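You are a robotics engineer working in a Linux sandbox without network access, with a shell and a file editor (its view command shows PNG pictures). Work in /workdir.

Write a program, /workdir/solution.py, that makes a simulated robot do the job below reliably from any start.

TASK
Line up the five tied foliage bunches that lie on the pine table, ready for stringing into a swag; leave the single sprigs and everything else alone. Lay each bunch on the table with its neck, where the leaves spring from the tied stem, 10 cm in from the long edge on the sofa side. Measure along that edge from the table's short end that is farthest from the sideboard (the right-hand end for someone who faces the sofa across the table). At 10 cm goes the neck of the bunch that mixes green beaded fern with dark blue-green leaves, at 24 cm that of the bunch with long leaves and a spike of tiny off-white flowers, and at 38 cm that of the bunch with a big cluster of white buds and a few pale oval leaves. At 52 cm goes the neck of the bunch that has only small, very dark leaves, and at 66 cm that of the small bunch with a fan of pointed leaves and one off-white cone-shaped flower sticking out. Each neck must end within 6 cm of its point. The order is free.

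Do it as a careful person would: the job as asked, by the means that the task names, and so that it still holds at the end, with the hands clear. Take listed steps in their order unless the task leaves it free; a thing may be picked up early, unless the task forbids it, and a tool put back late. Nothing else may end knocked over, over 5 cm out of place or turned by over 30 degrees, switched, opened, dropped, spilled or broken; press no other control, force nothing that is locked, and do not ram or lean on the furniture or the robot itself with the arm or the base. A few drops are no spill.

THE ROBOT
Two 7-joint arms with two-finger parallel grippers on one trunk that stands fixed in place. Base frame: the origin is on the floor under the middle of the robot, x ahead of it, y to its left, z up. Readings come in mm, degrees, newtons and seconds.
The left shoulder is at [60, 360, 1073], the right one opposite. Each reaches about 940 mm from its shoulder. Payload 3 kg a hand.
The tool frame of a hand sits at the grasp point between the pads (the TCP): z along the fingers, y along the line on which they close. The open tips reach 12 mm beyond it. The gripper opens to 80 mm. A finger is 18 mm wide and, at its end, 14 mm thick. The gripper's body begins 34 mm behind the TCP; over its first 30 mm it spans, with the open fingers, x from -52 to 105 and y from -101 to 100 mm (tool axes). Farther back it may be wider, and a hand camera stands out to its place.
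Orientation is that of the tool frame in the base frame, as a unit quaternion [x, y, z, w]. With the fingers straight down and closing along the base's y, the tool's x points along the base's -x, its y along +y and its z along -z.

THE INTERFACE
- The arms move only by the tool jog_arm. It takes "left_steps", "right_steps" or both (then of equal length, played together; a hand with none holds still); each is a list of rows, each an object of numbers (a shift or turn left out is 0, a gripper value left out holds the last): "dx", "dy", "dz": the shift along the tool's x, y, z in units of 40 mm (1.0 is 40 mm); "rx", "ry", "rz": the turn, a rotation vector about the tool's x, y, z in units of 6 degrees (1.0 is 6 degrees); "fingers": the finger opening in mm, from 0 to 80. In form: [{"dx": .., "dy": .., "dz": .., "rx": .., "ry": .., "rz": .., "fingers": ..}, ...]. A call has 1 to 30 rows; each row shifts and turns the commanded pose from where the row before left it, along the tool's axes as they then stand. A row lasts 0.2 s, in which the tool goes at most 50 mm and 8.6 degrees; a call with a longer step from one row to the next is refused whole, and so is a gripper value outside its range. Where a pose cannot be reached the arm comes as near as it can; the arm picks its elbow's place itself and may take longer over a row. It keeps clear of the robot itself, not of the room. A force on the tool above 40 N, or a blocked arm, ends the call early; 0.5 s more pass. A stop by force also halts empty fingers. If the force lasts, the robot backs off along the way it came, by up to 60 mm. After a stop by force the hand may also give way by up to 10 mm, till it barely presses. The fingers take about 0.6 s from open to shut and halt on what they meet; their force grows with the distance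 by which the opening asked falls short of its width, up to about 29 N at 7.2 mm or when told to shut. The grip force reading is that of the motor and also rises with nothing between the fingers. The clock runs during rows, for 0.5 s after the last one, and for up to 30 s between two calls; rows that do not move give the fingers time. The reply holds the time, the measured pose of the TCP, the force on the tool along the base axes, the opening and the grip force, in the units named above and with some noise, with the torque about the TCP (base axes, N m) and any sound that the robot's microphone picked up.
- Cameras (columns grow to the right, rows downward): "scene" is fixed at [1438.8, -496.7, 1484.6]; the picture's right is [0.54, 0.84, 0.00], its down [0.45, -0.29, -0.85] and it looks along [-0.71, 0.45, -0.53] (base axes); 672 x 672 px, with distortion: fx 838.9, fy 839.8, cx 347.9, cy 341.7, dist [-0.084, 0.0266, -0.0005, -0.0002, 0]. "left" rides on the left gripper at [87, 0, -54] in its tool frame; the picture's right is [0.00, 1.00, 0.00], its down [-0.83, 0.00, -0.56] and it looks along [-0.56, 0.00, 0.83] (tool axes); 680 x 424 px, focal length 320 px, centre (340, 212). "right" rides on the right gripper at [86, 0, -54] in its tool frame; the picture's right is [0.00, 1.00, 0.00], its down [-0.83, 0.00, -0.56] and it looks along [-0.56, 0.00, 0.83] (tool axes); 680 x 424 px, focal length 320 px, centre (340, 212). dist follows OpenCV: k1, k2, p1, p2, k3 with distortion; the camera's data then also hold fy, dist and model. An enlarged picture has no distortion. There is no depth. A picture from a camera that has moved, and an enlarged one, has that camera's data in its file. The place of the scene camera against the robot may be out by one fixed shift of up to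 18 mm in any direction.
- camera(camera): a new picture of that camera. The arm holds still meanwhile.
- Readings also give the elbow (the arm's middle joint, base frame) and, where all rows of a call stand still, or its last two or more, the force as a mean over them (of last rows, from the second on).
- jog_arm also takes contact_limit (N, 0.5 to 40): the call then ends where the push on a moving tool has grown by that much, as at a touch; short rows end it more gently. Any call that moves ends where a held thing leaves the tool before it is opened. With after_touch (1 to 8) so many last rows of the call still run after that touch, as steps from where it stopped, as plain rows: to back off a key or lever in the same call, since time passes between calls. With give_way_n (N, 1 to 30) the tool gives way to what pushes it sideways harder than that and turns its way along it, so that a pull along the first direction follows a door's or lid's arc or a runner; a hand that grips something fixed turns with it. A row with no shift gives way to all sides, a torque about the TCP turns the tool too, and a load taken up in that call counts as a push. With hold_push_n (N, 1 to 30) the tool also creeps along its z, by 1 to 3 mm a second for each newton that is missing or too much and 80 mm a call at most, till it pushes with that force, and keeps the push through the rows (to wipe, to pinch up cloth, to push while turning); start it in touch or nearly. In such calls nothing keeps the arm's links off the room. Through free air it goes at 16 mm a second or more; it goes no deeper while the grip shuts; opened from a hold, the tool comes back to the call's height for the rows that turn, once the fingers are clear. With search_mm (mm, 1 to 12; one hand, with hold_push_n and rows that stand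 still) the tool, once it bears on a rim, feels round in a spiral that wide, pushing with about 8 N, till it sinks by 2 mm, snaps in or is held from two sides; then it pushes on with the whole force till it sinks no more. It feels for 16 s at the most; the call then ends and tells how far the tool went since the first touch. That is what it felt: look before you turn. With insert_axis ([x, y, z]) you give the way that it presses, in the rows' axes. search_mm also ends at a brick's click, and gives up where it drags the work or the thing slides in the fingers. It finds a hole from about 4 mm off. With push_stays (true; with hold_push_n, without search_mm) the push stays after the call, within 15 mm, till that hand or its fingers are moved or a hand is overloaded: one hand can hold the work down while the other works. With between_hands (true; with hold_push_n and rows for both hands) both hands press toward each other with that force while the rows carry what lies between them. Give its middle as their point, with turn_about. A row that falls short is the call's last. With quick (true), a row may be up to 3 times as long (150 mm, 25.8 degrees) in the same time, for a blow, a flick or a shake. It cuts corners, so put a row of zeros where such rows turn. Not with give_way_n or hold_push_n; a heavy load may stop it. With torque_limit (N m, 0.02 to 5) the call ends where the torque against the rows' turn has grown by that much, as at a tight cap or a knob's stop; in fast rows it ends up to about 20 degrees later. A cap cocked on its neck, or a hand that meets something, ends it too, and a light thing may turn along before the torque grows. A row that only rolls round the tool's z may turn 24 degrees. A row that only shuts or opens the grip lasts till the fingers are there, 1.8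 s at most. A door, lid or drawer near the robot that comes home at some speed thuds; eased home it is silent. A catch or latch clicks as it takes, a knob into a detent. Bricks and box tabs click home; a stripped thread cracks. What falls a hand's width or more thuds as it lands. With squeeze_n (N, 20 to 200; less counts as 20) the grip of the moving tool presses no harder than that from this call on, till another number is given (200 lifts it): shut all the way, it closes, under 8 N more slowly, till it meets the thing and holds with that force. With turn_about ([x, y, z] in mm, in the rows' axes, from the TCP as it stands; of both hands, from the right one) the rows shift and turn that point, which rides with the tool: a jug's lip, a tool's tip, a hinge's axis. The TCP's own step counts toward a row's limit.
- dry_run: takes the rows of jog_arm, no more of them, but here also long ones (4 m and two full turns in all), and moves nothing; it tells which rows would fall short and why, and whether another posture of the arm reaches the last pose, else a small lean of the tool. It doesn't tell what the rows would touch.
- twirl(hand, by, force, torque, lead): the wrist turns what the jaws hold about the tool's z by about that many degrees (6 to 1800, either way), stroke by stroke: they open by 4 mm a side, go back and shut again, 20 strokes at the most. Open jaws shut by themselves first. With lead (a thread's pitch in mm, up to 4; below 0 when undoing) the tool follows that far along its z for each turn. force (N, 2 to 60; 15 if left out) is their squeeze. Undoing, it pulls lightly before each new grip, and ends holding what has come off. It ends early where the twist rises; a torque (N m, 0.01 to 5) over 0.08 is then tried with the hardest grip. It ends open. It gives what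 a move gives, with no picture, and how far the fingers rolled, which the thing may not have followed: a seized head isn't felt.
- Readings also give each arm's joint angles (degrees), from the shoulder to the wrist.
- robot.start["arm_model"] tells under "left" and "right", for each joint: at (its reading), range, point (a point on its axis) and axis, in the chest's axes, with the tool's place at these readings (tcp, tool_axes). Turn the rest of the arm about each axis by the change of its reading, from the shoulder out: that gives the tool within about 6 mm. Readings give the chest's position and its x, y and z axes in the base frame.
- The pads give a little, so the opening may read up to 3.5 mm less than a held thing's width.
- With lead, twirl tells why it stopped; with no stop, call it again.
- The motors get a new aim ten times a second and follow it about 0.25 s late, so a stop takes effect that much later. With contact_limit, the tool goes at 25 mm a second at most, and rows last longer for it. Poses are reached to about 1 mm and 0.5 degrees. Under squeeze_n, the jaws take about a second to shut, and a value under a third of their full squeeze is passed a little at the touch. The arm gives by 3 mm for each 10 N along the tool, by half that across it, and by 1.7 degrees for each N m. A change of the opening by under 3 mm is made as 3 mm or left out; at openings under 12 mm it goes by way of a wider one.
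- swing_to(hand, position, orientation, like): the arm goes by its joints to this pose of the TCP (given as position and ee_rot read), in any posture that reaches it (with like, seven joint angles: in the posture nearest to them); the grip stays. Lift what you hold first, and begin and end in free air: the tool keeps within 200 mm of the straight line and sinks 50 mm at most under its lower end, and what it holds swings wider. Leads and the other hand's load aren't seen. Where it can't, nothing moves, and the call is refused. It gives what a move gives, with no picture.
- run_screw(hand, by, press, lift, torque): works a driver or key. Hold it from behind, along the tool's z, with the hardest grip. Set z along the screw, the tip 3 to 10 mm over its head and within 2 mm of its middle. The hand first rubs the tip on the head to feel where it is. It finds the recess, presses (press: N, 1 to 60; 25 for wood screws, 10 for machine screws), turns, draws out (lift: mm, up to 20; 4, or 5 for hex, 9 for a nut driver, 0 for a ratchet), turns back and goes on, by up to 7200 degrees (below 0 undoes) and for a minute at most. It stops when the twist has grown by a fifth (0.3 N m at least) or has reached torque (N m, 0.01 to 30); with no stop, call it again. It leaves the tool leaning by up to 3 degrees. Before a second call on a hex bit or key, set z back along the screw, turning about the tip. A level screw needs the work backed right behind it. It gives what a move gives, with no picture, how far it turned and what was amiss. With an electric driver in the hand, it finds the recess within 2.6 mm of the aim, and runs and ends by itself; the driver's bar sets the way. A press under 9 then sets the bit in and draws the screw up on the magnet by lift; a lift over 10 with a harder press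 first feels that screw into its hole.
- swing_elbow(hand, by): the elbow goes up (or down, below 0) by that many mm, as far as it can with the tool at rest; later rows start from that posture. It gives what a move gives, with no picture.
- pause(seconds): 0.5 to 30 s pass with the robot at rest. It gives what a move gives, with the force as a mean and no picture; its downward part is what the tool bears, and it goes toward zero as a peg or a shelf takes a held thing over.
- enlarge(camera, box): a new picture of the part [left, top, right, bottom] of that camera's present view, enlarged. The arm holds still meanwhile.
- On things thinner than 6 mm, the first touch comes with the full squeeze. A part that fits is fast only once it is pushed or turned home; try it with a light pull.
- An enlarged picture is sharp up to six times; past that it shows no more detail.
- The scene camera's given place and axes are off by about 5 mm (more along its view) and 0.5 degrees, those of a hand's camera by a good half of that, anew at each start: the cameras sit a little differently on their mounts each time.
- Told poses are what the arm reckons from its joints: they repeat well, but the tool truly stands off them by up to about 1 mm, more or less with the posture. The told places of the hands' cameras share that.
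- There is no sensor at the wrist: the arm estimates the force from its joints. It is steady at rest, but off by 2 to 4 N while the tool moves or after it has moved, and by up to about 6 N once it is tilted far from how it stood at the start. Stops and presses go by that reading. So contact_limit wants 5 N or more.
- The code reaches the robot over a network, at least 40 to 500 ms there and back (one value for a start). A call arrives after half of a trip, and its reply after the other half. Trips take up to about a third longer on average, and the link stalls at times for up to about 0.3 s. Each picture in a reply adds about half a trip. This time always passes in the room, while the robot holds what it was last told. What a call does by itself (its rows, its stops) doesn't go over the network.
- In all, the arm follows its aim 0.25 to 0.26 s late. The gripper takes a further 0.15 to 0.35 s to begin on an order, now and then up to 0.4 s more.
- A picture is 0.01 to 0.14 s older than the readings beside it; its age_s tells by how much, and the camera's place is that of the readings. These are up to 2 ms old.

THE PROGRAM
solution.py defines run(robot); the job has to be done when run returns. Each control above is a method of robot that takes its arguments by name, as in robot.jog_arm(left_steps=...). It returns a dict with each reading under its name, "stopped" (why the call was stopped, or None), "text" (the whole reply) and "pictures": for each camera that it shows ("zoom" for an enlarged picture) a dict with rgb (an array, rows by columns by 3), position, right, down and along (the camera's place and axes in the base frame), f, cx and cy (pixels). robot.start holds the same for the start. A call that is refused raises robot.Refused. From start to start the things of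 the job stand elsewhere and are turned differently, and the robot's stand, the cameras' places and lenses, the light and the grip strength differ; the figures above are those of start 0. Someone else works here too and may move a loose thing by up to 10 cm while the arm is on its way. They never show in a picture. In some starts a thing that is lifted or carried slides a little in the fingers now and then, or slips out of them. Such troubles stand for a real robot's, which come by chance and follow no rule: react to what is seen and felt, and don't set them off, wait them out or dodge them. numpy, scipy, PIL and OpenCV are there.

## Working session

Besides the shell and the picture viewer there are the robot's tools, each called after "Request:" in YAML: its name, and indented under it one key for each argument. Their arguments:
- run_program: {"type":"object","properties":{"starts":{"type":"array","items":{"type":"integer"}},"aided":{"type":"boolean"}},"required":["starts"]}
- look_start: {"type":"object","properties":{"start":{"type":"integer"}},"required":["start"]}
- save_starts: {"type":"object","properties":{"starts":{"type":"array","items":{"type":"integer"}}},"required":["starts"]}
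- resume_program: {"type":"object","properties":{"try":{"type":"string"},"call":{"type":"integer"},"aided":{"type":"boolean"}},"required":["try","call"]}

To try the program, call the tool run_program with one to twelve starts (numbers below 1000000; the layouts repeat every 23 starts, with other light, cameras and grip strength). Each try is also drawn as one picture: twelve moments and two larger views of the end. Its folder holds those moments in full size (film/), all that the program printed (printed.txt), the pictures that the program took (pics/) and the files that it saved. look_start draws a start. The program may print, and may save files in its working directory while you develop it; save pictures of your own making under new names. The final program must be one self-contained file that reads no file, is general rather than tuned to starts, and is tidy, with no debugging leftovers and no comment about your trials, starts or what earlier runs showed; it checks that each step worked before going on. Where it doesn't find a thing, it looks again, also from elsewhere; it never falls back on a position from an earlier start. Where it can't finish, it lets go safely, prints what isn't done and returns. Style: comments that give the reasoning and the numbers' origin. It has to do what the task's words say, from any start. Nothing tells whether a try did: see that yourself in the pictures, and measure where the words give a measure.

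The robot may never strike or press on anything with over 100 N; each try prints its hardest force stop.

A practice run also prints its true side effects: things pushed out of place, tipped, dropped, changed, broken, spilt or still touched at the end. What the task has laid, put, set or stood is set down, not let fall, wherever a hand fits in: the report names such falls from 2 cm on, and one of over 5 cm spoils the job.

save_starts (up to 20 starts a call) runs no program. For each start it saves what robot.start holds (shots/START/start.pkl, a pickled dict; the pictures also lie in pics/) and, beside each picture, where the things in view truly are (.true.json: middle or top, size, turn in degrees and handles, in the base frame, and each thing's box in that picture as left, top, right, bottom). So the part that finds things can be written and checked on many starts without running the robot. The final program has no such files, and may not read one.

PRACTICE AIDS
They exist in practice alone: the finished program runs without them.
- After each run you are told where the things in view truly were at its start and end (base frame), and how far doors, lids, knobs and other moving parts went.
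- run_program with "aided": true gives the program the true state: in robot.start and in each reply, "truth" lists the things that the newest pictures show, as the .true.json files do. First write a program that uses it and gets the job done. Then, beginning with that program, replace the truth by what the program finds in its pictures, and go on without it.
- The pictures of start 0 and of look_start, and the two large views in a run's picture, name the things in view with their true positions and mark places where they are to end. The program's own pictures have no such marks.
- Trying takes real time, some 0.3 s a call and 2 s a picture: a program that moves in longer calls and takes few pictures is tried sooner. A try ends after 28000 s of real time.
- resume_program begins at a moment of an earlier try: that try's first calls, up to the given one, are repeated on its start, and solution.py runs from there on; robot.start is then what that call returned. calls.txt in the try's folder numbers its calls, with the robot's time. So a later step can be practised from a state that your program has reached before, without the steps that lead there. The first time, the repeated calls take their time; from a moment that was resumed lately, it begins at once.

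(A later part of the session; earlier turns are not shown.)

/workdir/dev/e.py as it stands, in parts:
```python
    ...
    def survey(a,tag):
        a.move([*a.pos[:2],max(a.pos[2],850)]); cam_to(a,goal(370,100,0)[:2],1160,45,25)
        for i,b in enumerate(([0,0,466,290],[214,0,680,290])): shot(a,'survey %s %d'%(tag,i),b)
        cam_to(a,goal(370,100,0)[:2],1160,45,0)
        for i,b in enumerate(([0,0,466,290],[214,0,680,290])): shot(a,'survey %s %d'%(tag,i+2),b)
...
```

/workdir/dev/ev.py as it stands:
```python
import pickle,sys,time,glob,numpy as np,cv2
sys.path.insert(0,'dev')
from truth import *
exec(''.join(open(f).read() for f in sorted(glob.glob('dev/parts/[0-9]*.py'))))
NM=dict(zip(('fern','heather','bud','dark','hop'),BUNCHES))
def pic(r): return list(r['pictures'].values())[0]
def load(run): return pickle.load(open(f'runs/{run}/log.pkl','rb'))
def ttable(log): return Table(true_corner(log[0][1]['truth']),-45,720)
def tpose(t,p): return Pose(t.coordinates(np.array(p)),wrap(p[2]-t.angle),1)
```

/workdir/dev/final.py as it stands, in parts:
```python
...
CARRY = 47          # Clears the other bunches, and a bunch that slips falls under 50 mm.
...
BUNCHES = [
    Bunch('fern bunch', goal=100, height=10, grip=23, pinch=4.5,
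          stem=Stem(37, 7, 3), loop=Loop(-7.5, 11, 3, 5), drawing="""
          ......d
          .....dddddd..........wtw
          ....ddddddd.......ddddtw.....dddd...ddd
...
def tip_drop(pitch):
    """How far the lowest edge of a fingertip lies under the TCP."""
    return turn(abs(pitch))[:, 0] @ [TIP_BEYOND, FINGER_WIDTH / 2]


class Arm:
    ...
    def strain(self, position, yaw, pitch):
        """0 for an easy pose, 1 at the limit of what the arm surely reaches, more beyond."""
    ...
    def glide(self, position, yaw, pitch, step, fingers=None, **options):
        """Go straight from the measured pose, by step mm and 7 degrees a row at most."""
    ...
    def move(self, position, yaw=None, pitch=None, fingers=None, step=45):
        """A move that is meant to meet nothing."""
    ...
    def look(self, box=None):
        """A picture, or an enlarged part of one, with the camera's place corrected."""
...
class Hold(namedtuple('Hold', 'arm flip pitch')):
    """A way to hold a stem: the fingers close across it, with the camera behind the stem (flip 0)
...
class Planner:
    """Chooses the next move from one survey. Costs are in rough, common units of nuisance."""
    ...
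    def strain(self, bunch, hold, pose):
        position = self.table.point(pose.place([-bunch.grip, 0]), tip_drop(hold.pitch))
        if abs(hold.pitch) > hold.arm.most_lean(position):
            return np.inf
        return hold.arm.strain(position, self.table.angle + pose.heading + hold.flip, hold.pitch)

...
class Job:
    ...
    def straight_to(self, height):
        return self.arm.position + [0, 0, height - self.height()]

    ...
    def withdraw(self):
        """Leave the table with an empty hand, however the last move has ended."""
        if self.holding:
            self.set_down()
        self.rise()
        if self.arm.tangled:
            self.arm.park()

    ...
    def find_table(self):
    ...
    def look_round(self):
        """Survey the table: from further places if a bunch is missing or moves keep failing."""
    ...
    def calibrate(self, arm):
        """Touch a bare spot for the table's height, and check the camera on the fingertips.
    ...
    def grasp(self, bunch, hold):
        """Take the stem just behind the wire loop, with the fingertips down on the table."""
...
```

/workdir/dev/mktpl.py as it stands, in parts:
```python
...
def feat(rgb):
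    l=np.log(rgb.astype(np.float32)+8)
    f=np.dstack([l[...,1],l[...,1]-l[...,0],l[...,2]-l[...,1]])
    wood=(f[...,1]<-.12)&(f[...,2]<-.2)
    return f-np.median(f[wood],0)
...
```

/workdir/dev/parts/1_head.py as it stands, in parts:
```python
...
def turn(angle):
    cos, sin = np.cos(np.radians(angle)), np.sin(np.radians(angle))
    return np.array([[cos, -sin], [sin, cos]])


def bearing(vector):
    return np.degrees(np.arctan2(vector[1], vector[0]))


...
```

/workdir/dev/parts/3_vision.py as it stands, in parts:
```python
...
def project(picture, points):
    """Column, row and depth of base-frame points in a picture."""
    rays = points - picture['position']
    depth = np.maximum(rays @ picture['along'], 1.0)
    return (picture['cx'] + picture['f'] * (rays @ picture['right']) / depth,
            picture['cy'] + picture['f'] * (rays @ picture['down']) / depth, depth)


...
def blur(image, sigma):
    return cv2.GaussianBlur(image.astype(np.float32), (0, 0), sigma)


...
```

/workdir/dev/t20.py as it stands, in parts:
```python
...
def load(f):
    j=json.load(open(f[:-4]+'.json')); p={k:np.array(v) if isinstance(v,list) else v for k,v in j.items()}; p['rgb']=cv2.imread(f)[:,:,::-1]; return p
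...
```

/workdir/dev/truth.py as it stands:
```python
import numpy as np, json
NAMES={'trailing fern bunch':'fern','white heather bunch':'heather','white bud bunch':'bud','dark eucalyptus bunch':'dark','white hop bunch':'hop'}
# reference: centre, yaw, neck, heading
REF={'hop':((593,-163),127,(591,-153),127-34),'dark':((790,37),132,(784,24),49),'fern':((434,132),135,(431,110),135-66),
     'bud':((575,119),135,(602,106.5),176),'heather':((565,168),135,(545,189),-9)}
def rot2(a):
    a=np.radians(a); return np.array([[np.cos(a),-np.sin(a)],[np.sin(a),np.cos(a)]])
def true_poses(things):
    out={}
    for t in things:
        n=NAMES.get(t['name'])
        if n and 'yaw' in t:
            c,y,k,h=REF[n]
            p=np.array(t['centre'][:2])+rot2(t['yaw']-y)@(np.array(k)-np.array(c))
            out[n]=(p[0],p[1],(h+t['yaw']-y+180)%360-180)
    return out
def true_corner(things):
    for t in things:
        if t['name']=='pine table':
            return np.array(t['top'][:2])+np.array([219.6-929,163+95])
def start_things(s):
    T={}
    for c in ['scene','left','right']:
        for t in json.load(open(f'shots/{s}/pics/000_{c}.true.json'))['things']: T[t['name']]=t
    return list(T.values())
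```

Request:
run_program:
  starts: [2018,3021,3014]
  aided: true

```text
start 2018: the program ran to its end; ended at 294 s after 194 calls; force stops 0; side effects: none; picture: runs/044_start2018/film.png
truly, at the start (base frame, mm): white hop bunch middle [604.0, -194.0, 725.0], turned 135.0 degrees; pine table top [964.0, -130.0, 720.0], turned 135.0 degrees; dark eucalyptus bunch middle [767.0, -6.0, 734.0], turned 120.0 degrees; white bud bunch middle [610.0, 84.0, 729.0], turned 136.0 degrees; trailing fern bunch middle [424.0, 184.0, 724.0], turned 132.0 degrees; white heather bunch middle [601.0, 133.0, 727.0], turned 135.0 degrees; white hop spray of the white hop bunch middle [555.0, -118.0, 732.0], turned to -1.0 degrees (shut 0.0, open 30.0); main spray of the trailing fern bunch middle [487.0, 259.0, 724.0], turned to 1.2 degrees (shut 0.0, open 30.0); bead fern spray of the trailing fern bunch middle [468.0, 250.0, 728.0], turned to -0.4 degrees (shut 0.0, open 30.0); willow leaf spray of the white hop bunch middle [613.0, -136.0, 730.0], turned to -0.0 degrees (shut 0.0, open 30.0); sage leaf spray of the white bud bunch middle [574.0, 116.0, 736.0], turned to -0.3 degrees (shut 0.0, open 30.0); main spray of the white hop bunch middle [618.0, -140.0, 724.0], turned to 0.4 degrees (shut 0.0, open 30.0); dark eucalyptus spray of the trailing fern bunch middle [433.0, 259.0, 732.0], turned to 1.2 degrees (shut 0.0, open 30.0); leaf rosette of the white heather bunch middle [614.0, 124.0, 730.0], turned to -0.8 degrees (shut 0.0, open 30.0); main spray of the white bud bunch middle [518.0, 99.0, 729.0], turned to 1.7 degrees (shut 0.0, open 30.0); short piece of twine middle [583.0, -73.0, 721.0]
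truly, at the end (base frame, mm): white hop bunch middle [785.0, -282.0, 725.0], turned 82.0 degrees; pine table top [964.0, -130.0, 720.0], turned 135.0 degrees; dark eucalyptus bunch middle [699.0, -160.0, 734.0], turned 125.0 degrees; white bud bunch middle [620.0, -59.0, 727.0], turned 8.0 degrees; trailing fern bunch middle [403.0, 141.0, 724.0], turned 119.0 degrees; white heather bunch middle [523.0, 30.0, 727.0], turned -169.0 degrees; white bud spray of the white bud bunch middle [636.0, -13.0, 740.0], turned to -4.8 degrees (shut 0.0, open 30.0); sage leaf spray of the white bud bunch middle [667.0, -51.0, 733.0], turned to -0.7 degrees (shut 0.0, open 30.0); main spray of the white bud bunch middle [688.0, 5.0, 731.0], turned to 1.5 degrees (shut 0.0, open 30.0); short piece of twine middle [584.0, -76.0, 721.0]; leaf rosette of the white heather bunch middle [537.0, 36.0, 730.0], turned to -1.2 degrees (shut 0.0, open 30.0); main spray of the white heather bunch middle [606.0, 78.0, 729.0], turned to -0.3 degrees (shut 0.0, open 30.0); willow leaf spray of the white heather bunch middle [571.0, 99.0, 728.0], turned to -0.2 degrees (shut 0.0, open 30.0); dark eucalyptus spray of the dark eucalyptus bunch middle [737.0, -135.0, 736.0], turned to -2.0 degrees (shut 0.0, open 30.0); main spray of the dark eucalyptus bunch middle [762.0, -114.0, 729.0], turned to -0.0 degrees (shut 0.0, open 30.0); twine offcut middle [851.0, -67.0, 721.0]
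truly, parts that move: white hop spray of the white hop bunch turns from 0 (shut) to 30 (open) degrees: -1 at the start, -2.3 to -1 on the way, -1.1 at the end; main spray of the trailing fern bunch turns from 0 (shut) to 30 (open) degrees: 1.2 at the start, -0.9 to 4.2 on the way, 1.3 at the end; bead fern spray of the trailing fern bunch turns from 0 (shut) to 30 (open) degrees: -0.4 at the start, -2.8 to 1.3 on the way, -0.4 at the end; willow leaf spray of the white hop bunch turns from 0 (shut) to 30 (open) degrees: -0 at the start, -2.1 to 0.1 on the way, -0.4 at the end; sage leaf spray of the white bud bunch turns from 0 (shut) to 30 (open) degrees: -0.3 at the start, -0.7 to 0.1 on the way, -0.7 at the end; main spray of the white hop bunch turns from 0 (shut) to 30 (open) degrees: 0.4 at the start, -1.1 to 0.4 on the way, 0.1 at the end; dark eucalyptus spray of the trailing fern bunch turns from 0 (shut) to 30 (open) degrees: 1.2 at the start, -5.3 to 2 on the way, 1.2 at the end; leaf rosette of the white heather bunch turns from 0 (shut) to 30 (open) degrees: -0.8 at the start, -1.6 to -0.8 on the way, -1.2 at the end
   cal left [-1.1 -0.8] 723.4 720.0 [253. 122.] -44.9
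Carry: fern bunch, left arm
   fit 0.71 (-5.2 7.0 -1) (4.5 0.1 1) f180 p0 h-0.0 w4.6
   tilt/foot 3/43 3/44
   cal right [-0.3  4.2] 720.0 720.6 [253. 122.] -44.9
Carry: cone flower bunch, right arm
   fit 0.75 (3.5 -3.3 0) (2.1 -1.2 -2) f0 p0 h0.2 w4.3
   tilt/foot 2/46 1/47
Carry: dark leaf bunch, right arm
   fit 0.63 (0.6 3.7 -1) (0.2 -0.4 4) f0 p0 h0.2 w5.7
   tilt/foot 0/46 0/47
Sweep: white bud bunch, right arm
Carry: white bud bunch, right arm
   fit 0.65 (-4.1 1.9 0) (1.2 -4.9 -2) f0 p6 h0.3 w4.2
   tilt/foot 25/30 25/30
Carry: flower spike bunch, right arm
   fit 0.71 (1.8 1.8 -1) (-0.5 -0.8 -1) f0 p0 h0.3 w8.2
   tilt/foot 1/46 1/46
Done: the neck of the fern bunch is 9 mm from its point
Done: the neck of the flower spike bunch is 1 mm from its point
Done: the neck of the white bud bunch is 4 mm from its point
Done: the neck of the dark leaf bunch is 8 mm from its point
Done: the neck of the cone flower bunch is 13 mm from its point

start 3021: the program ran to its end; ended at 490 s after 234 calls; force stops 0; side effects: none; picture: runs/044_start3021/film.png
truly, at the start (base frame, mm): white hop bunch middle [580.0, -127.0, 725.0], turned 168.0 degrees; pine table top [929.0, -95.0, 720.0], turned 135.0 degrees; dark eucalyptus bunch middle [866.0, 47.0, 734.0], turned 171.0 degrees; white bud bunch middle [575.0, 119.0, 729.0], turned 135.0 degrees; trailing fern bunch middle [434.0, 132.0, 724.0], turned 135.0 degrees; white heather bunch middle [565.0, 168.0, 727.0], turned 135.0 degrees; sage leaf spray of the white bud bunch middle [539.0, 151.0, 736.0], turned to 0.4 degrees (shut 0.0, open 30.0); leaf rosette of the white heather bunch middle [578.0, 160.0, 730.0], turned to -0.8 degrees (shut 0.0, open 30.0); willow leaf spray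 of the white heather bunch middle [650.0, 166.0, 728.0], turned to -0.2 degrees (shut 0.0, open 30.0); white bud spray of the white bud bunch middle [528.0, 103.0, 738.0], turned to -4.8 degrees (shut 0.0, open 30.0); main spray of the trailing fern bunch middle [493.0, 211.0, 724.0], turned to 1.3 degrees (shut 0.0, open 30.0); bead fern spray of the trailing fern bunch middle [474.0, 200.0, 728.0], turned to -0.4 degrees (shut 0.0, open 30.0); main spray of the white bud bunch middle [483.0, 135.0, 731.0], turned to 3.7 degrees (shut 0.0, open 30.0); main spray of the white heather bunch middle [652.0, 126.0, 729.0], turned to -0.3 degrees (shut 0.0, open 30.0); dark eucalyptus spray of the trailing fern bunch middle [439.0, 208.0, 732.0], turned to 1.3 degrees (shut 0.0, open 30.0); white hop spray of the white hop bunch middle [497.0, -89.0, 732.0], turned to -0.7 degrees (shut 0.0, open 30.0)
truly, at the end (base frame, mm): white hop bunch middle [758.0, -243.0, 725.0], turned 81.0 degrees; pine table top [929.0, -95.0, 720.0], turned 135.0 degrees; dark eucalyptus bunch middle [669.0, -125.0, 734.0], turned 126.0 degrees; white bud bunch middle [592.0, -22.0, 727.0], turned 9.0 degrees; trailing fern bunch middle [372.0, 183.0, 724.0], turned 129.0 degrees; white heather bunch middle [496.0, 65.0, 727.0], turned -170.0 degrees; white bud spray of the white bud bunch middle [608.0, 24.0, 740.0], turned to -4.8 degrees (shut 0.0, open 30.0); sage leaf spray of the white bud bunch middle [639.0, -13.0, 733.0], turned to -0.5 degrees (shut 0.0, open 30.0); main spray of the white bud bunch middle [660.0, 42.0, 731.0], turned to 1.4 degrees (shut 0.0, open 30.0); short piece of twine middle [549.0, -41.0, 721.0]; leaf rosette of the white heather bunch middle [510.0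, 71.0, 730.0], turned to -1.1 degrees (shut 0.0, open 30.0); main spray of the white heather bunch middle [580.0, 112.0, 729.0], turned to -0.3 degrees (shut 0.0, open 30.0); willow leaf spray of the white heather bunch middle [546.0, 133.0, 728.0], turned to -0.2 degrees (shut 0.0, open 30.0); dark eucalyptus spray of the dark eucalyptus bunch middle [707.0, -100.0, 736.0], turned to -2.0 degrees (shut 0.0, open 30.0); main spray of the dark eucalyptus bunch middle [732.0, -79.0, 729.0], turned to -0.0 degrees (shut 0.0, open 30.0); twine offcut middle [816.0, -31.0, 721.0]
truly, parts that move: sage leaf spray of the white bud bunch turns from 0 (shut) to 30 (open) degrees: 0.4 at the start, -0.7 to 1.1 on the way, -0.5 at the end; leaf rosette of the white heather bunch turns from 0 (shut) to 30 (open) degrees: -0.8 at the start, -2.3 to -0.8 on the way, -1.1 at the end; willow leaf spray of the white heather bunch turns from 0 (shut) to 30 (open) degrees: -0.2 at the start, -5.7 to 0.4 on the way, -0.2 at the end; white bud spray of the white bud bunch turns from 0 (shut) to 30 (open) degrees: -4.8 at the start, -4.8 to -3.6 on the way, -4.8 at the end; main spray of the trailing fern bunch turns from 0 (shut) to 30 (open) degrees: 1.3 at the start, -4.8 to 1.3 on the way, 1.3 at the end; bead fern spray of the trailing fern bunch turns from 0 (shut) to 30 (open) degrees: -0.4 at the start, -2.9 to 0.2 on the way, -0.4 at the end; main spray of the white bud bunch turns from 0 (shut) to 30 (open) degrees: 3.7 at the start, -0.9 to 3.7 on the way, 1.4 at the end; main spray of the white heather bunch turns from 0 (shut) to 30 (open) degrees: -0.3 at the start, -1.8 to 1.8 on the way, -0.3 at the end
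   cal right [0.3 3.5] 717.0 720.3 [225. 159.] -44.9
Carry: cone flower bunch, right arm
   fit 0.90 (0.7 -0.9 1) (-0.8 2.1 -1) f0 p0 h0.1 w4.5
   tilt/foot 1/47 1/47
Sweep: white bud bunch, right arm
Carry: white bud bunch, right arm
   fit 0.77 (0.6 2.6 -1) (-2.2 0.5 -1) f0 p6 h0.5 w4.2
   tilt/foot 25/30 25/31
Carry: fern bunch, right arm
   fit 0.85 (-3.8 1.5 0) (-0.8 -0.4 2) f0 p0 h-0.1 w4.2
   tilt/foot 12/27 19/16
Carry: flower spike bunch, right arm
   fit 0.81 (-4.0 -0.0 0) (-0.5 -0.9 0) f0 p0 h0.1 w9.0
   tilt/foot 1/46 0/46
   cal left [-2.3 -1.5] 720.3 720.5 [225. 159.] -44.9
Drag: dark leaf bunch, left arm
   at [7. 1.] dir 49 L95 aside50 p30 from [541. 362.] 131 h20.8 left1 
   -> shift [61. 66.] swing -6
Drag: dark leaf bunch, left arm
   at [ 24. -43.] dir 70 L44 aside29 p15 from [446. 360.] 125 h7.1 left1 
   -> shift [20. 33.] swing -8
Carry: dark leaf bunch, left arm
   fit 0.86 (-1.4 2.0 0) (1.9 -1.5 2) f180 p6 h-0.1 w6.0
   tilt/foot 0/46 1/46
Done: the neck of the fern bunch is 1 mm from its point
Done: the neck of the flower spike bunch is 2 mm from its point
Done: the neck of the white bud bunch is 4 mm from its point
Done: the neck of the dark leaf bunch is 5 mm from its point
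Done: the neck of the cone flower bunch is 11 mm from its point

start 3014: the program ran to its end; ended at 378 s after 228 calls; force stops 0; side effects: none; picture: runs/044_start3014/film.png
truly, at the start (base frame, mm): white hop bunch middle [584.0, -146.0, 725.0], turned 163.0 degrees; pine table top [964.0, -130.0, 720.0], turned 135.0 degrees; dark eucalyptus bunch middle [794.0, 43.0, 734.0], turned 60.0 degrees; white bud bunch middle [610.0, 84.0, 729.0], turned 135.0 degrees; trailing fern bunch middle [469.0, 97.0, 724.0], turned 135.0 degrees; white heather bunch middle [601.0, 133.0, 727.0], turned 135.0 degrees; dark eucalyptus spray of the trailing fern bunch middle [474.0, 173.0, 732.0], turned to 1.3 degrees (shut 0.0, open 30.0); bead fern spray of the trailing fern bunch middle [509.0, 165.0, 728.0], turned to -0.4 degrees (shut 0.0, open 30.0); main spray of the trailing fern bunch middle [528.0, 175.0, 724.0], turned to 1.3 degrees (shut 0.0, open 30.0); main spray of the white bud bunch middle [518.0, 100.0, 731.0], turned to 3.7 degrees (shut 0.0, open 30.0); sage leaf spray of the white bud bunch middle [574.0, 116.0, 736.0], turned to 0.4 degrees (shut 0.0, open 30.0); white bud spray of the white bud bunch middle [563.0, 67.0, 738.0], turned to -4.8 degrees (shut 0.0, open 30.0); leaf rosette of the white heather bunch middle [614.0, 124.0, 730.0], turned to -0.8 degrees (shut 0.0, open 30.0); willow leaf spray of the white hop bunch middle [564.0, -90.0, 730.0], turned to -0.3 degrees (shut 0.0, open 30.0); main spray of the white hop bunch middle [571.0, -91.0, 725.0], turned to 0.6 degrees (shut 0.0, open 30.0); white hop spray of the white hop bunch middle [505.0, -101.0, 732.0], turned to -0.5 degrees (shut 0.0, open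 30.0)
truly, at the end (base frame, mm): white hop bunch middle [789.0, -281.0, 725.0], turned 82.0 degrees; pine table top [964.0, -130.0, 720.0], turned 135.0 degrees; dark eucalyptus bunch middle [702.0, -161.0, 734.0], turned 125.0 degrees; white bud bunch middle [618.0, -49.0, 727.0], turned 28.0 degrees; trailing fern bunch middle [407.0, 145.0, 725.0], turned 120.0 degrees; white heather bunch middle [525.0, 33.0, 727.0], turned -160.0 degrees; white bud spray of the white bud bunch middle [618.0, 0.0, 740.0], turned to -4.6 degrees (shut 0.0, open 30.0); sage leaf spray of the white bud bunch middle [660.0, -25.0, 733.0], turned to -0.6 degrees (shut 0.0, open 30.0); main spray of the white bud bunch middle [661.0, 34.0, 731.0], turned to 1.6 degrees (shut 0.0, open 30.0); short piece of twine middle [585.0, -76.0, 721.0]; leaf rosette of the white heather bunch middle [538.0, 41.0, 730.0], turned to -1.2 degrees (shut 0.0, open 30.0); main spray of the white heather bunch middle [600.0, 93.0, 729.0], turned to -0.3 degrees (shut 0.0, open 30.0); dark eucalyptus spray of the dark eucalyptus bunch middle [741.0, -136.0, 736.0], turned to -2.0 degrees (shut 0.0, open 30.0); willow leaf spray of the white heather bunch middle [563.0, 108.0, 728.0], turned to -0.2 degrees (shut 0.0, open 30.0); main spray of the dark eucalyptus bunch middle [766.0, -115.0, 729.0], turned to -0.0 degrees (shut 0.0, open 30.0); twine offcut middle [851.0, -67.0, 721.0]
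truly, parts that move: dark eucalyptus spray of the trailing fern bunch turns from 0 (shut) to 30 (open) degrees: 1.3 at the start, -5.4 to 1.3 on the way, 1.1 at the end; bead fern spray of the trailing fern bunch turns from 0 (shut) to 30 (open) degrees: -0.4 at the start, -2.7 to -0.4 on the way, -0.6 at the end; main spray of the trailing fern bunch turns from 0 (shut) to 30 (open) degrees: 1.3 at the start, -0.9 to 1.3 on the way, 0.8 at the end; main spray of the white bud bunch turns from 0 (shut) to 30 (open) degrees: 3.7 at the start, -1.1 to 3.7 on the way, 1.6 at the end; sage leaf spray of the white bud bunch turns from 0 (shut) to 30 (open) degrees: 0.4 at the start, -0.9 to 1.1 on the way, -0.6 at the end; white bud spray of the white bud bunch turns from 0 (shut) to 30 (open) degrees: -4.8 at the start, -4.8 to -3.5 on the way, -4.6 at the end; leaf rosette of the white heather bunch turns from 0 (shut) to 30 (open) degrees: -0.8 at the start, -2.2 to -0.8 on the way, -1.2 at the end; willow leaf spray of the white hop bunch turns from 0 (shut) to 30 (open) degrees: -0.3 at the start, -2.1 to -0.1 on the way, -0.1 at the end
   cal right [ 3.1 -3.3] 715.9 720.3 [256. 121.] -44.9
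Carry: cone flower bunch, right arm
   fit 0.91 (-2.0 3.7 0) (-2.0 -0.8 -2) f0 p0 h-0.0 w4.2
   tilt/foot 1/47 1/47
Sweep: white bud bunch, right arm
Carry: white bud bunch, right arm
   fit 0.85 (2.6 2.8 0) (-3.9 -2.0 -2) f0 p6 h-0.1 w3.9
   tilt/foot 28/32 26/30
Carry: fern bunch, right arm
   fit 0.82 (-7.6 4.4 0) (-2.0 -0.2 2) f0 p0 h0.2 w3.6
   tilt/foot 1/46 1/46
Carry: flower spike bunch, right arm
   fit 0.84 (-6.5 -3.6 0) (-2.6 -0.4 0) f0 p0 h0.2 w8.3
   tilt/foot 0/47 0/46
   cal left [-1.2  1.7] 720.3 720.9 [256. 121.] -44.9
Carry: dark leaf bunch, left arm
   fit 0.80 (-2.3 -0.8 0) (-0.5 -0.4 3) f0 p-6 h0.3 w5.2
   tilt/foot 0/46 0/46
Carry: dark leaf bunch, right arm
   fit 0.83 (-1.2 1.2 0) (-1.7 -1.6 2) f0 p0 h0.1 w5.5
   tilt/foot 0/46 1/46
Done: the neck of the fern bunch is 7 mm from its point
Done: the neck of the flower spike bunch is 7 mm from its point
Done: the neck of the white bud bunch is 2 mm from its point
Done: the neck of the dark leaf bunch is 3 mm from its point
Done: the neck of the cone flower bunch is 5 mm from its point
```

```bash
cd /workdir && cat > dev/t22.py <<'E'
import pickle,glob,cv2,numpy as np,sys
P=[p for f in sorted(glob.glob('runs/04[4-9]*/pairs.pkl')) for p in pickle.load(open(f,'rb'))]
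ims=[]
for p in P:
    if not p['after']: continue
    c=lambda im:np.ascontiguousarray(im[200:424,280:400][...,::-1])
    a,b=c(p['before']['rgb']),c(p['after'][0][0]); im=np.hstack([a,b,0*a[:,:6]])
    cv2.putText(im,'%s f%d p%d t%s'%(p['b'],p['flip'],p['pitch'],p['after'][0][1]),(2,14),0,.5,(255,255,255),1); ims.append(im)
ims=ims[int(sys.argv[1]):][:18]
while len(ims)%6: ims.append(0*ims[0])
cv2.imwrite('dev/v.png',np.vstack([np.hstack(ims[i:i+6]) for i in range(0,len(ims),6)]))
E
python3 dev/t22.py 0
```

```text
(no output)
```

View /workdir/dev/v.png

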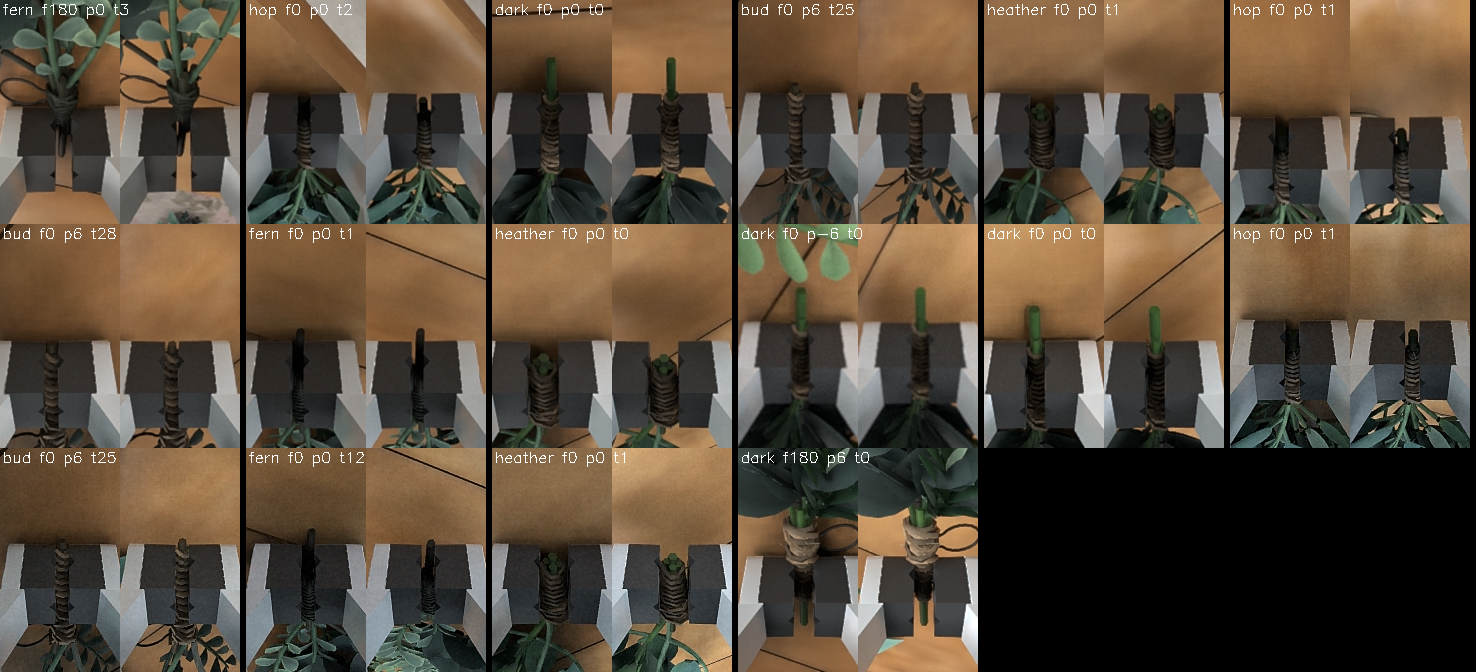

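```bash
cd /workdir && cat > dev/probe3.py <<'E'


def run(robot):
    import pickle
    job=Job(robot); job.find_table(); job.look_round(); L,R=job.arms; job.calibrate(L); job.calibrate(R); job.look_round()
    NM=dict(zip(BUNCHES,('fern','heather','bud','dark','hop'))); B={v:k for k,v in NM.items()}; pairs=[]; extra=[0]
    sf=Arm.set_fingers
    def set_fingers(a,o):
        if o==0: a.glide(a.position+[0,0,extra[0]],a.yaw,a.pitch,2)
        sf(a,o)
    Arm.set_fingers=set_fingers
    for n,arm,flip,pitch,e in (('hop',R,0,0,1.2),('hop',R,0,0,1.6),('hop',R,0,-12,1),('hop',R,0,-6,1.4),('dark',R,0,0,2),('dark',R,0,-12,1.5),('dark',R,0,-6,2.2),('dark',L,180,18,1.2),('dark',L,180,12,1.8),('dark',L,180,6,2.2),('fern',L,180,0,1),('fern',L,180,6,1)):
        b=B[n]; h=Hold(arm,flip,pitch); extra[0]=e
        try:
            job.look_round()
            if Planner(job.table,job.survey,job.arms,job.arm,[],set()).strain(b,h,job.survey.poses[b])>1.1: print('far'); continue
            job.grasp(b,h); p=dict(b=n,flip=flip,pitch=pitch,pos=arm.position,rot=arm.rotation.as_quat(),before=arm.look())
            arm.move(job.straight_to(CARRY),step=9); r=robot.camera(camera=arm.side)
            t=[t for t in r['truth'] if NAMES.get(t['name'])==n][0]
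            p['after']=[(r['pictures'][arm.side]['rgb'],t.get('tilt'),t['foot_top_z'][0]-720)]; pairs.append(p); print(n,flip,pitch,e,p['after'][0][1:])
        except Trouble as t: print(n,str(t)[:60])
    job.withdraw(); pickle.dump(pairs,open('pairs.pkl','wb'))
E
cat dev/final.py dev/truth.py dev/probe3.py > solution.py
```

```text
(no output)
```

Request:
run_program:
  starts: [2018]
  aided: true

```text
start 2018: the program ran to its end; ended at 440 s after 305 calls; force stops 0; side effects: none; picture: runs/045_start2018/film.png
truly, at the start (base frame, mm): white hop bunch middle [604.0, -194.0, 725.0], turned 135.0 degrees; pine table top [964.0, -130.0, 720.0], turned 135.0 degrees; dark eucalyptus bunch middle [767.0, -6.0, 734.0], turned 120.0 degrees; white bud bunch middle [610.0, 84.0, 729.0], turned 136.0 degrees; trailing fern bunch middle [424.0, 184.0, 724.0], turned 132.0 degrees; white heather bunch middle [601.0, 133.0, 727.0], turned 135.0 degrees; white hop spray of the white hop bunch middle [555.0, -118.0, 732.0], turned to -1.0 degrees (shut 0.0, open 30.0); main spray of the trailing fern bunch middle [487.0, 259.0, 724.0], turned to 1.2 degrees (shut 0.0, open 30.0); bead fern spray of the trailing fern bunch middle [468.0, 250.0, 728.0], turned to -0.4 degrees (shut 0.0, open 30.0); willow leaf spray of the white hop bunch middle [613.0, -136.0, 730.0], turned to -0.0 degrees (shut 0.0, open 30.0); sage leaf spray of the white bud bunch middle [574.0, 116.0, 736.0], turned to -0.3 degrees (shut 0.0, open 30.0); main spray of the white hop bunch middle [618.0, -140.0, 724.0], turned to 0.4 degrees (shut 0.0, open 30.0); dark eucalyptus spray of the trailing fern bunch middle [433.0, 259.0, 732.0], turned to 1.2 degrees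 (shut 0.0, open 30.0); leaf rosette of the white heather bunch middle [614.0, 124.0, 730.0], turned to -0.8 degrees (shut 0.0, open 30.0); main spray of the white bud bunch middle [518.0, 99.0, 729.0], turned to 1.7 degrees (shut 0.0, open 30.0); short piece of twine middle [583.0, -73.0, 721.0]
truly, at the end (base frame, mm): white hop bunch middle [606.0, -190.0, 725.0], turned 135.0 degrees; pine table top [964.0, -130.0, 720.0], turned 135.0 degrees; dark eucalyptus bunch middle [740.0, 4.0, 734.0], turned 132.0 degrees; white bud bunch middle [610.0, 84.0, 729.0], turned 136.0 degrees; trailing fern bunch middle [425.0, 186.0, 724.0], turned 131.0 degrees; white heather bunch middle [601.0, 133.0, 727.0], turned 135.0 degrees; white bud spray of the white bud bunch middle [564.0, 67.0, 739.0], turned to -4.7 degrees (shut 0.0, open 30.0); short piece of twine middle [583.0, -71.0, 721.0]; willow leaf spray of the white hop bunch middle [614.0, -131.0, 730.0], turned to -0.3 degrees (shut 0.0, open 30.0); white hop spray of the white hop bunch middle [557.0, -114.0, 732.0], turned to -0.9 degrees (shut 0.0, open 30.0); main spray of the white hop bunch middle [620.0, -136.0, 724.0], turned to 0.3 degrees (shut 0.0, open 30.0); main spray of the white heather bunch middle [687.0, 91.0, 729.0], turned to -0.3 degrees (shut 0.0, open 30.0); sage leaf spray of the white bud bunch middle [574.0, 116.0, 736.0], turned to -0.3 degrees (shut 0.0, open 30.0); dark eucalyptus spray of the dark eucalyptus bunch middle [775.0, 33.0, 736.0], turned to -2.0 degrees (shut 0.0, open 30.0); leaf rosette of the white heather bunch middle [614.0, 124.0, 730.0], turned to -0.8 degrees (shut 0.0, open 30.0); main spray of the white bud bunch middle [518.0, 99.0, 729.0], turned to 1.7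 degrees (shut 0.0, open 30.0)
truly, parts that move: white hop spray of the white hop bunch turns from 0 (shut) to 30 (open) degrees: -1 at the start, -2.2 to 2.1 on the way, -0.9 at the end; main spray of the trailing fern bunch turns from 0 (shut) to 30 (open) degrees: 1.2 at the start, -0.9 to 5.3 on the way, 1.2 at the end; bead fern spray of the trailing fern bunch turns from 0 (shut) to 30 (open) degrees: -0.4 at the start, -2.6 to 1.5 on the way, -0.4 at the end; willow leaf spray of the white hop bunch turns from 0 (shut) to 30 (open) degrees: -0 at the start, -2 to 2.8 on the way, -0.3 at the end; sage leaf spray of the white bud bunch turns from 0 (shut) to 30 (open) degrees: -0.3 at the start, -0.3 to -0.3 on the way, -0.3 at the end; main spray of the white hop bunch turns from 0 (shut) to 30 (open) degrees: 0.4 at the start, -1 to 4.4 on the way, 0.3 at the end; dark eucalyptus spray of the trailing fern bunch turns from 0 (shut) to 30 (open) degrees: 1.2 at the start, -5.3 to 1.9 on the way, 1.2 at the end; leaf rosette of the white heather bunch turns from 0 (shut) to 30 (open) degrees: -0.8 at the start, -0.8 to -0.8 on the way, -0.8 at the end
hop 0 0 1.2 (1, 46.0)
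hop 0 0 1.6 (23, 33.0)
far
hop 0 -6 1.4 (1, 46.0)
dark 0 0 2 (1, 44.0)
dark stopped in row 6 (right hand): the held thing left the tool;
dark 0 -6 2.2 (0, 44.0)
dark 180 18 1.2 (0, 45.0)
dark stopped in row 5 (left hand): the held thing left the tool; 
dark 180 6 2.2 (0, 44.0)
fern 180 0 1 (1, 46.0)
far
```

```bash
cd /workdir && python3 - <<'E'
p='dev/parts/3_vision.py'; s=open(p).read()
s=s.rstrip('\n')+'''


def sag_between(before, after, neck):
    """By how many degrees a held bunch has tipped between two pictures from the holding hand.

    Its neck, some 25 mm from the pinch and 100 mm from the camera, shifts by a pixel a degree.
    """
    col, row, _ = project(before, neck)
    col, row, most = int(col), int(min(row, len(before['rgb']) - 20)), 35
    first, second = (blur(np.log(picture['rgb'] + 8.0), 1.5) for picture in (before, after))
    piece = first[row - 20:row + 20, col - 6:col + 6]       # As narrow as the fingers' gap.
    strip = second[row - 20 - most:row + 20 + most, col - 12:col + 12]
    return abs(cv2.minMaxLoc(cv2.matchTemplate(strip, piece, cv2.TM_CCOEFF_NORMED))[3][1] - most)


'''
open(p,'w').write(s)
E
cat > dev/t23.py <<'E'
exec(open('dev/ev.py').read())
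P=[p for f in sorted(glob.glob('runs/0[4-9][0-9]*/pairs.pkl')) for p in pickle.load(open(f,'rb'))]
o=[]
for p in P:
    b=NM[p['b']]; R=Rotation.from_quat(p['rot']); yaw=bearing(R.as_matrix()[:2,1])-90+p['flip']
    neck=p['pos']+np.append(b.grip*turn(yaw)[:,0],-tip_drop(p['pitch'])+b.stem.height+b.stem.width/2)
    for rgb,t,foot in p['after']:
        o.append((p['b'],t,'f%d'%p['flip'],sag_between(p['before'],dict(rgb=rgb),neck)))
for n in NM: print(n,' '.join('%s%s>%d'%(t,'F' if f=='f180' else '',s) for b,t,f,s in sorted(o) if b==n))
E
python3 dev/t23.py
```

```text
fern 1>1 1>1 1F>1 3F>4 3F>4 12>5 19>10
heather 0>0 0>0 0>0 1>0 1>1 1>1
bud 25>0 25>0 25>0 25>30 26>1 28>0
dark 0>0 0>0 0>0 0>0 0>0 0>0 0F>0 0F>0 0F>0 1>0 1>24 1F>0
hop 1>0 1>0 1>0 1>1 1>1 1>1 1>1 2>0 23>28
```

```bash
cd /workdir && cat > dev/t24.py <<'E'
exec(open('dev/ev.py').read())
P=[p for f in sorted(glob.glob('runs/0[4-9][0-9]*/pairs.pkl')) for p in pickle.load(open(f,'rb'))]
def m(before,after,neck,feat,hw,pen):
    col,row,_=project(before,neck); col,row,most=int(col),int(min(row,424-20)),35
    first,second=(blur(feat(np.log(x+8.0)),1.5) for x in (before['rgb'],after))
    M=cv2.matchTemplate(second[row-20-most:row+20+most,col-hw-6:col+hw+6],first[row-20:row+20,col-hw:col+hw],cv2.TM_CCOEFF_NORMED).max(1)
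    sh=np.abs(np.arange(len(M))-most); k=(M-pen*sh).argmax()
    return sh[k],M[sh<=4].max(),M[k]
F={'log':lambda l:l,'g3':lambda l:np.dstack([l[...,1],4*(l[...,1]-l[...,0])]),'green':lambda l:l[...,1]-l[...,0]}
for name,f in F.items():
  for hw in (6,):
    o=[]
    for p in P:
        b=NM[p['b']]; R=Rotation.from_quat(p['rot']); yaw=bearing(R.as_matrix()[:2,1])-90+p['flip']
        neck=p['pos']+np.append(b.grip*turn(yaw)[:,0],-tip_drop(p['pitch'])+b.stem.height+b.stem.width/2)
        for k,(rgb,t,foot) in enumerate(p['after']):
            s,z,bst=m(p['before'],rgb,neck,f,hw,0)
            if s>4 or z<.7 or (t>9 and p['b']!='bud'): o.append('%s%d t%d>%d z%.2f b%.2f'%(p['b'],k,t,s,z,bst))
    print(name,hw,' | '.join(o))
E
python3 dev/t24.py
```

```text
log 6 fern0 t3>4 z0.61 b0.61 | fern1 t3>4 z0.66 b0.66 | bud1 t25>0 z0.42 b0.42 | heather0 t1>1 z0.60 b0.60 | heather1 t1>1 z0.69 b0.69 | bud1 t26>1 z0.61 b0.61 | dark1 t1>24 z0.57 b0.78 | bud1 t25>30 z0.41 b0.54 | fern0 t12>5 z0.75 b0.76 | fern1 t19>10 z0.70 b0.72 | heather1 t0>0 z0.69 b0.69 | hop0 t23>28 z-0.27 b0.65
g3 6 bud1 t26>1 z0.69 b0.69 | fern0 t12>4 z0.66 b0.66 | fern1 t19>11 z0.64 b0.70 | hop0 t23>25 z-0.31 b0.61
green 6 fern1 t3>5 z0.84 b0.84 | fern0 t12>27 z0.54 b0.66 | fern1 t19>13 z0.62 b0.69 | hop0 t23>18 z-0.35 b0.93
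```

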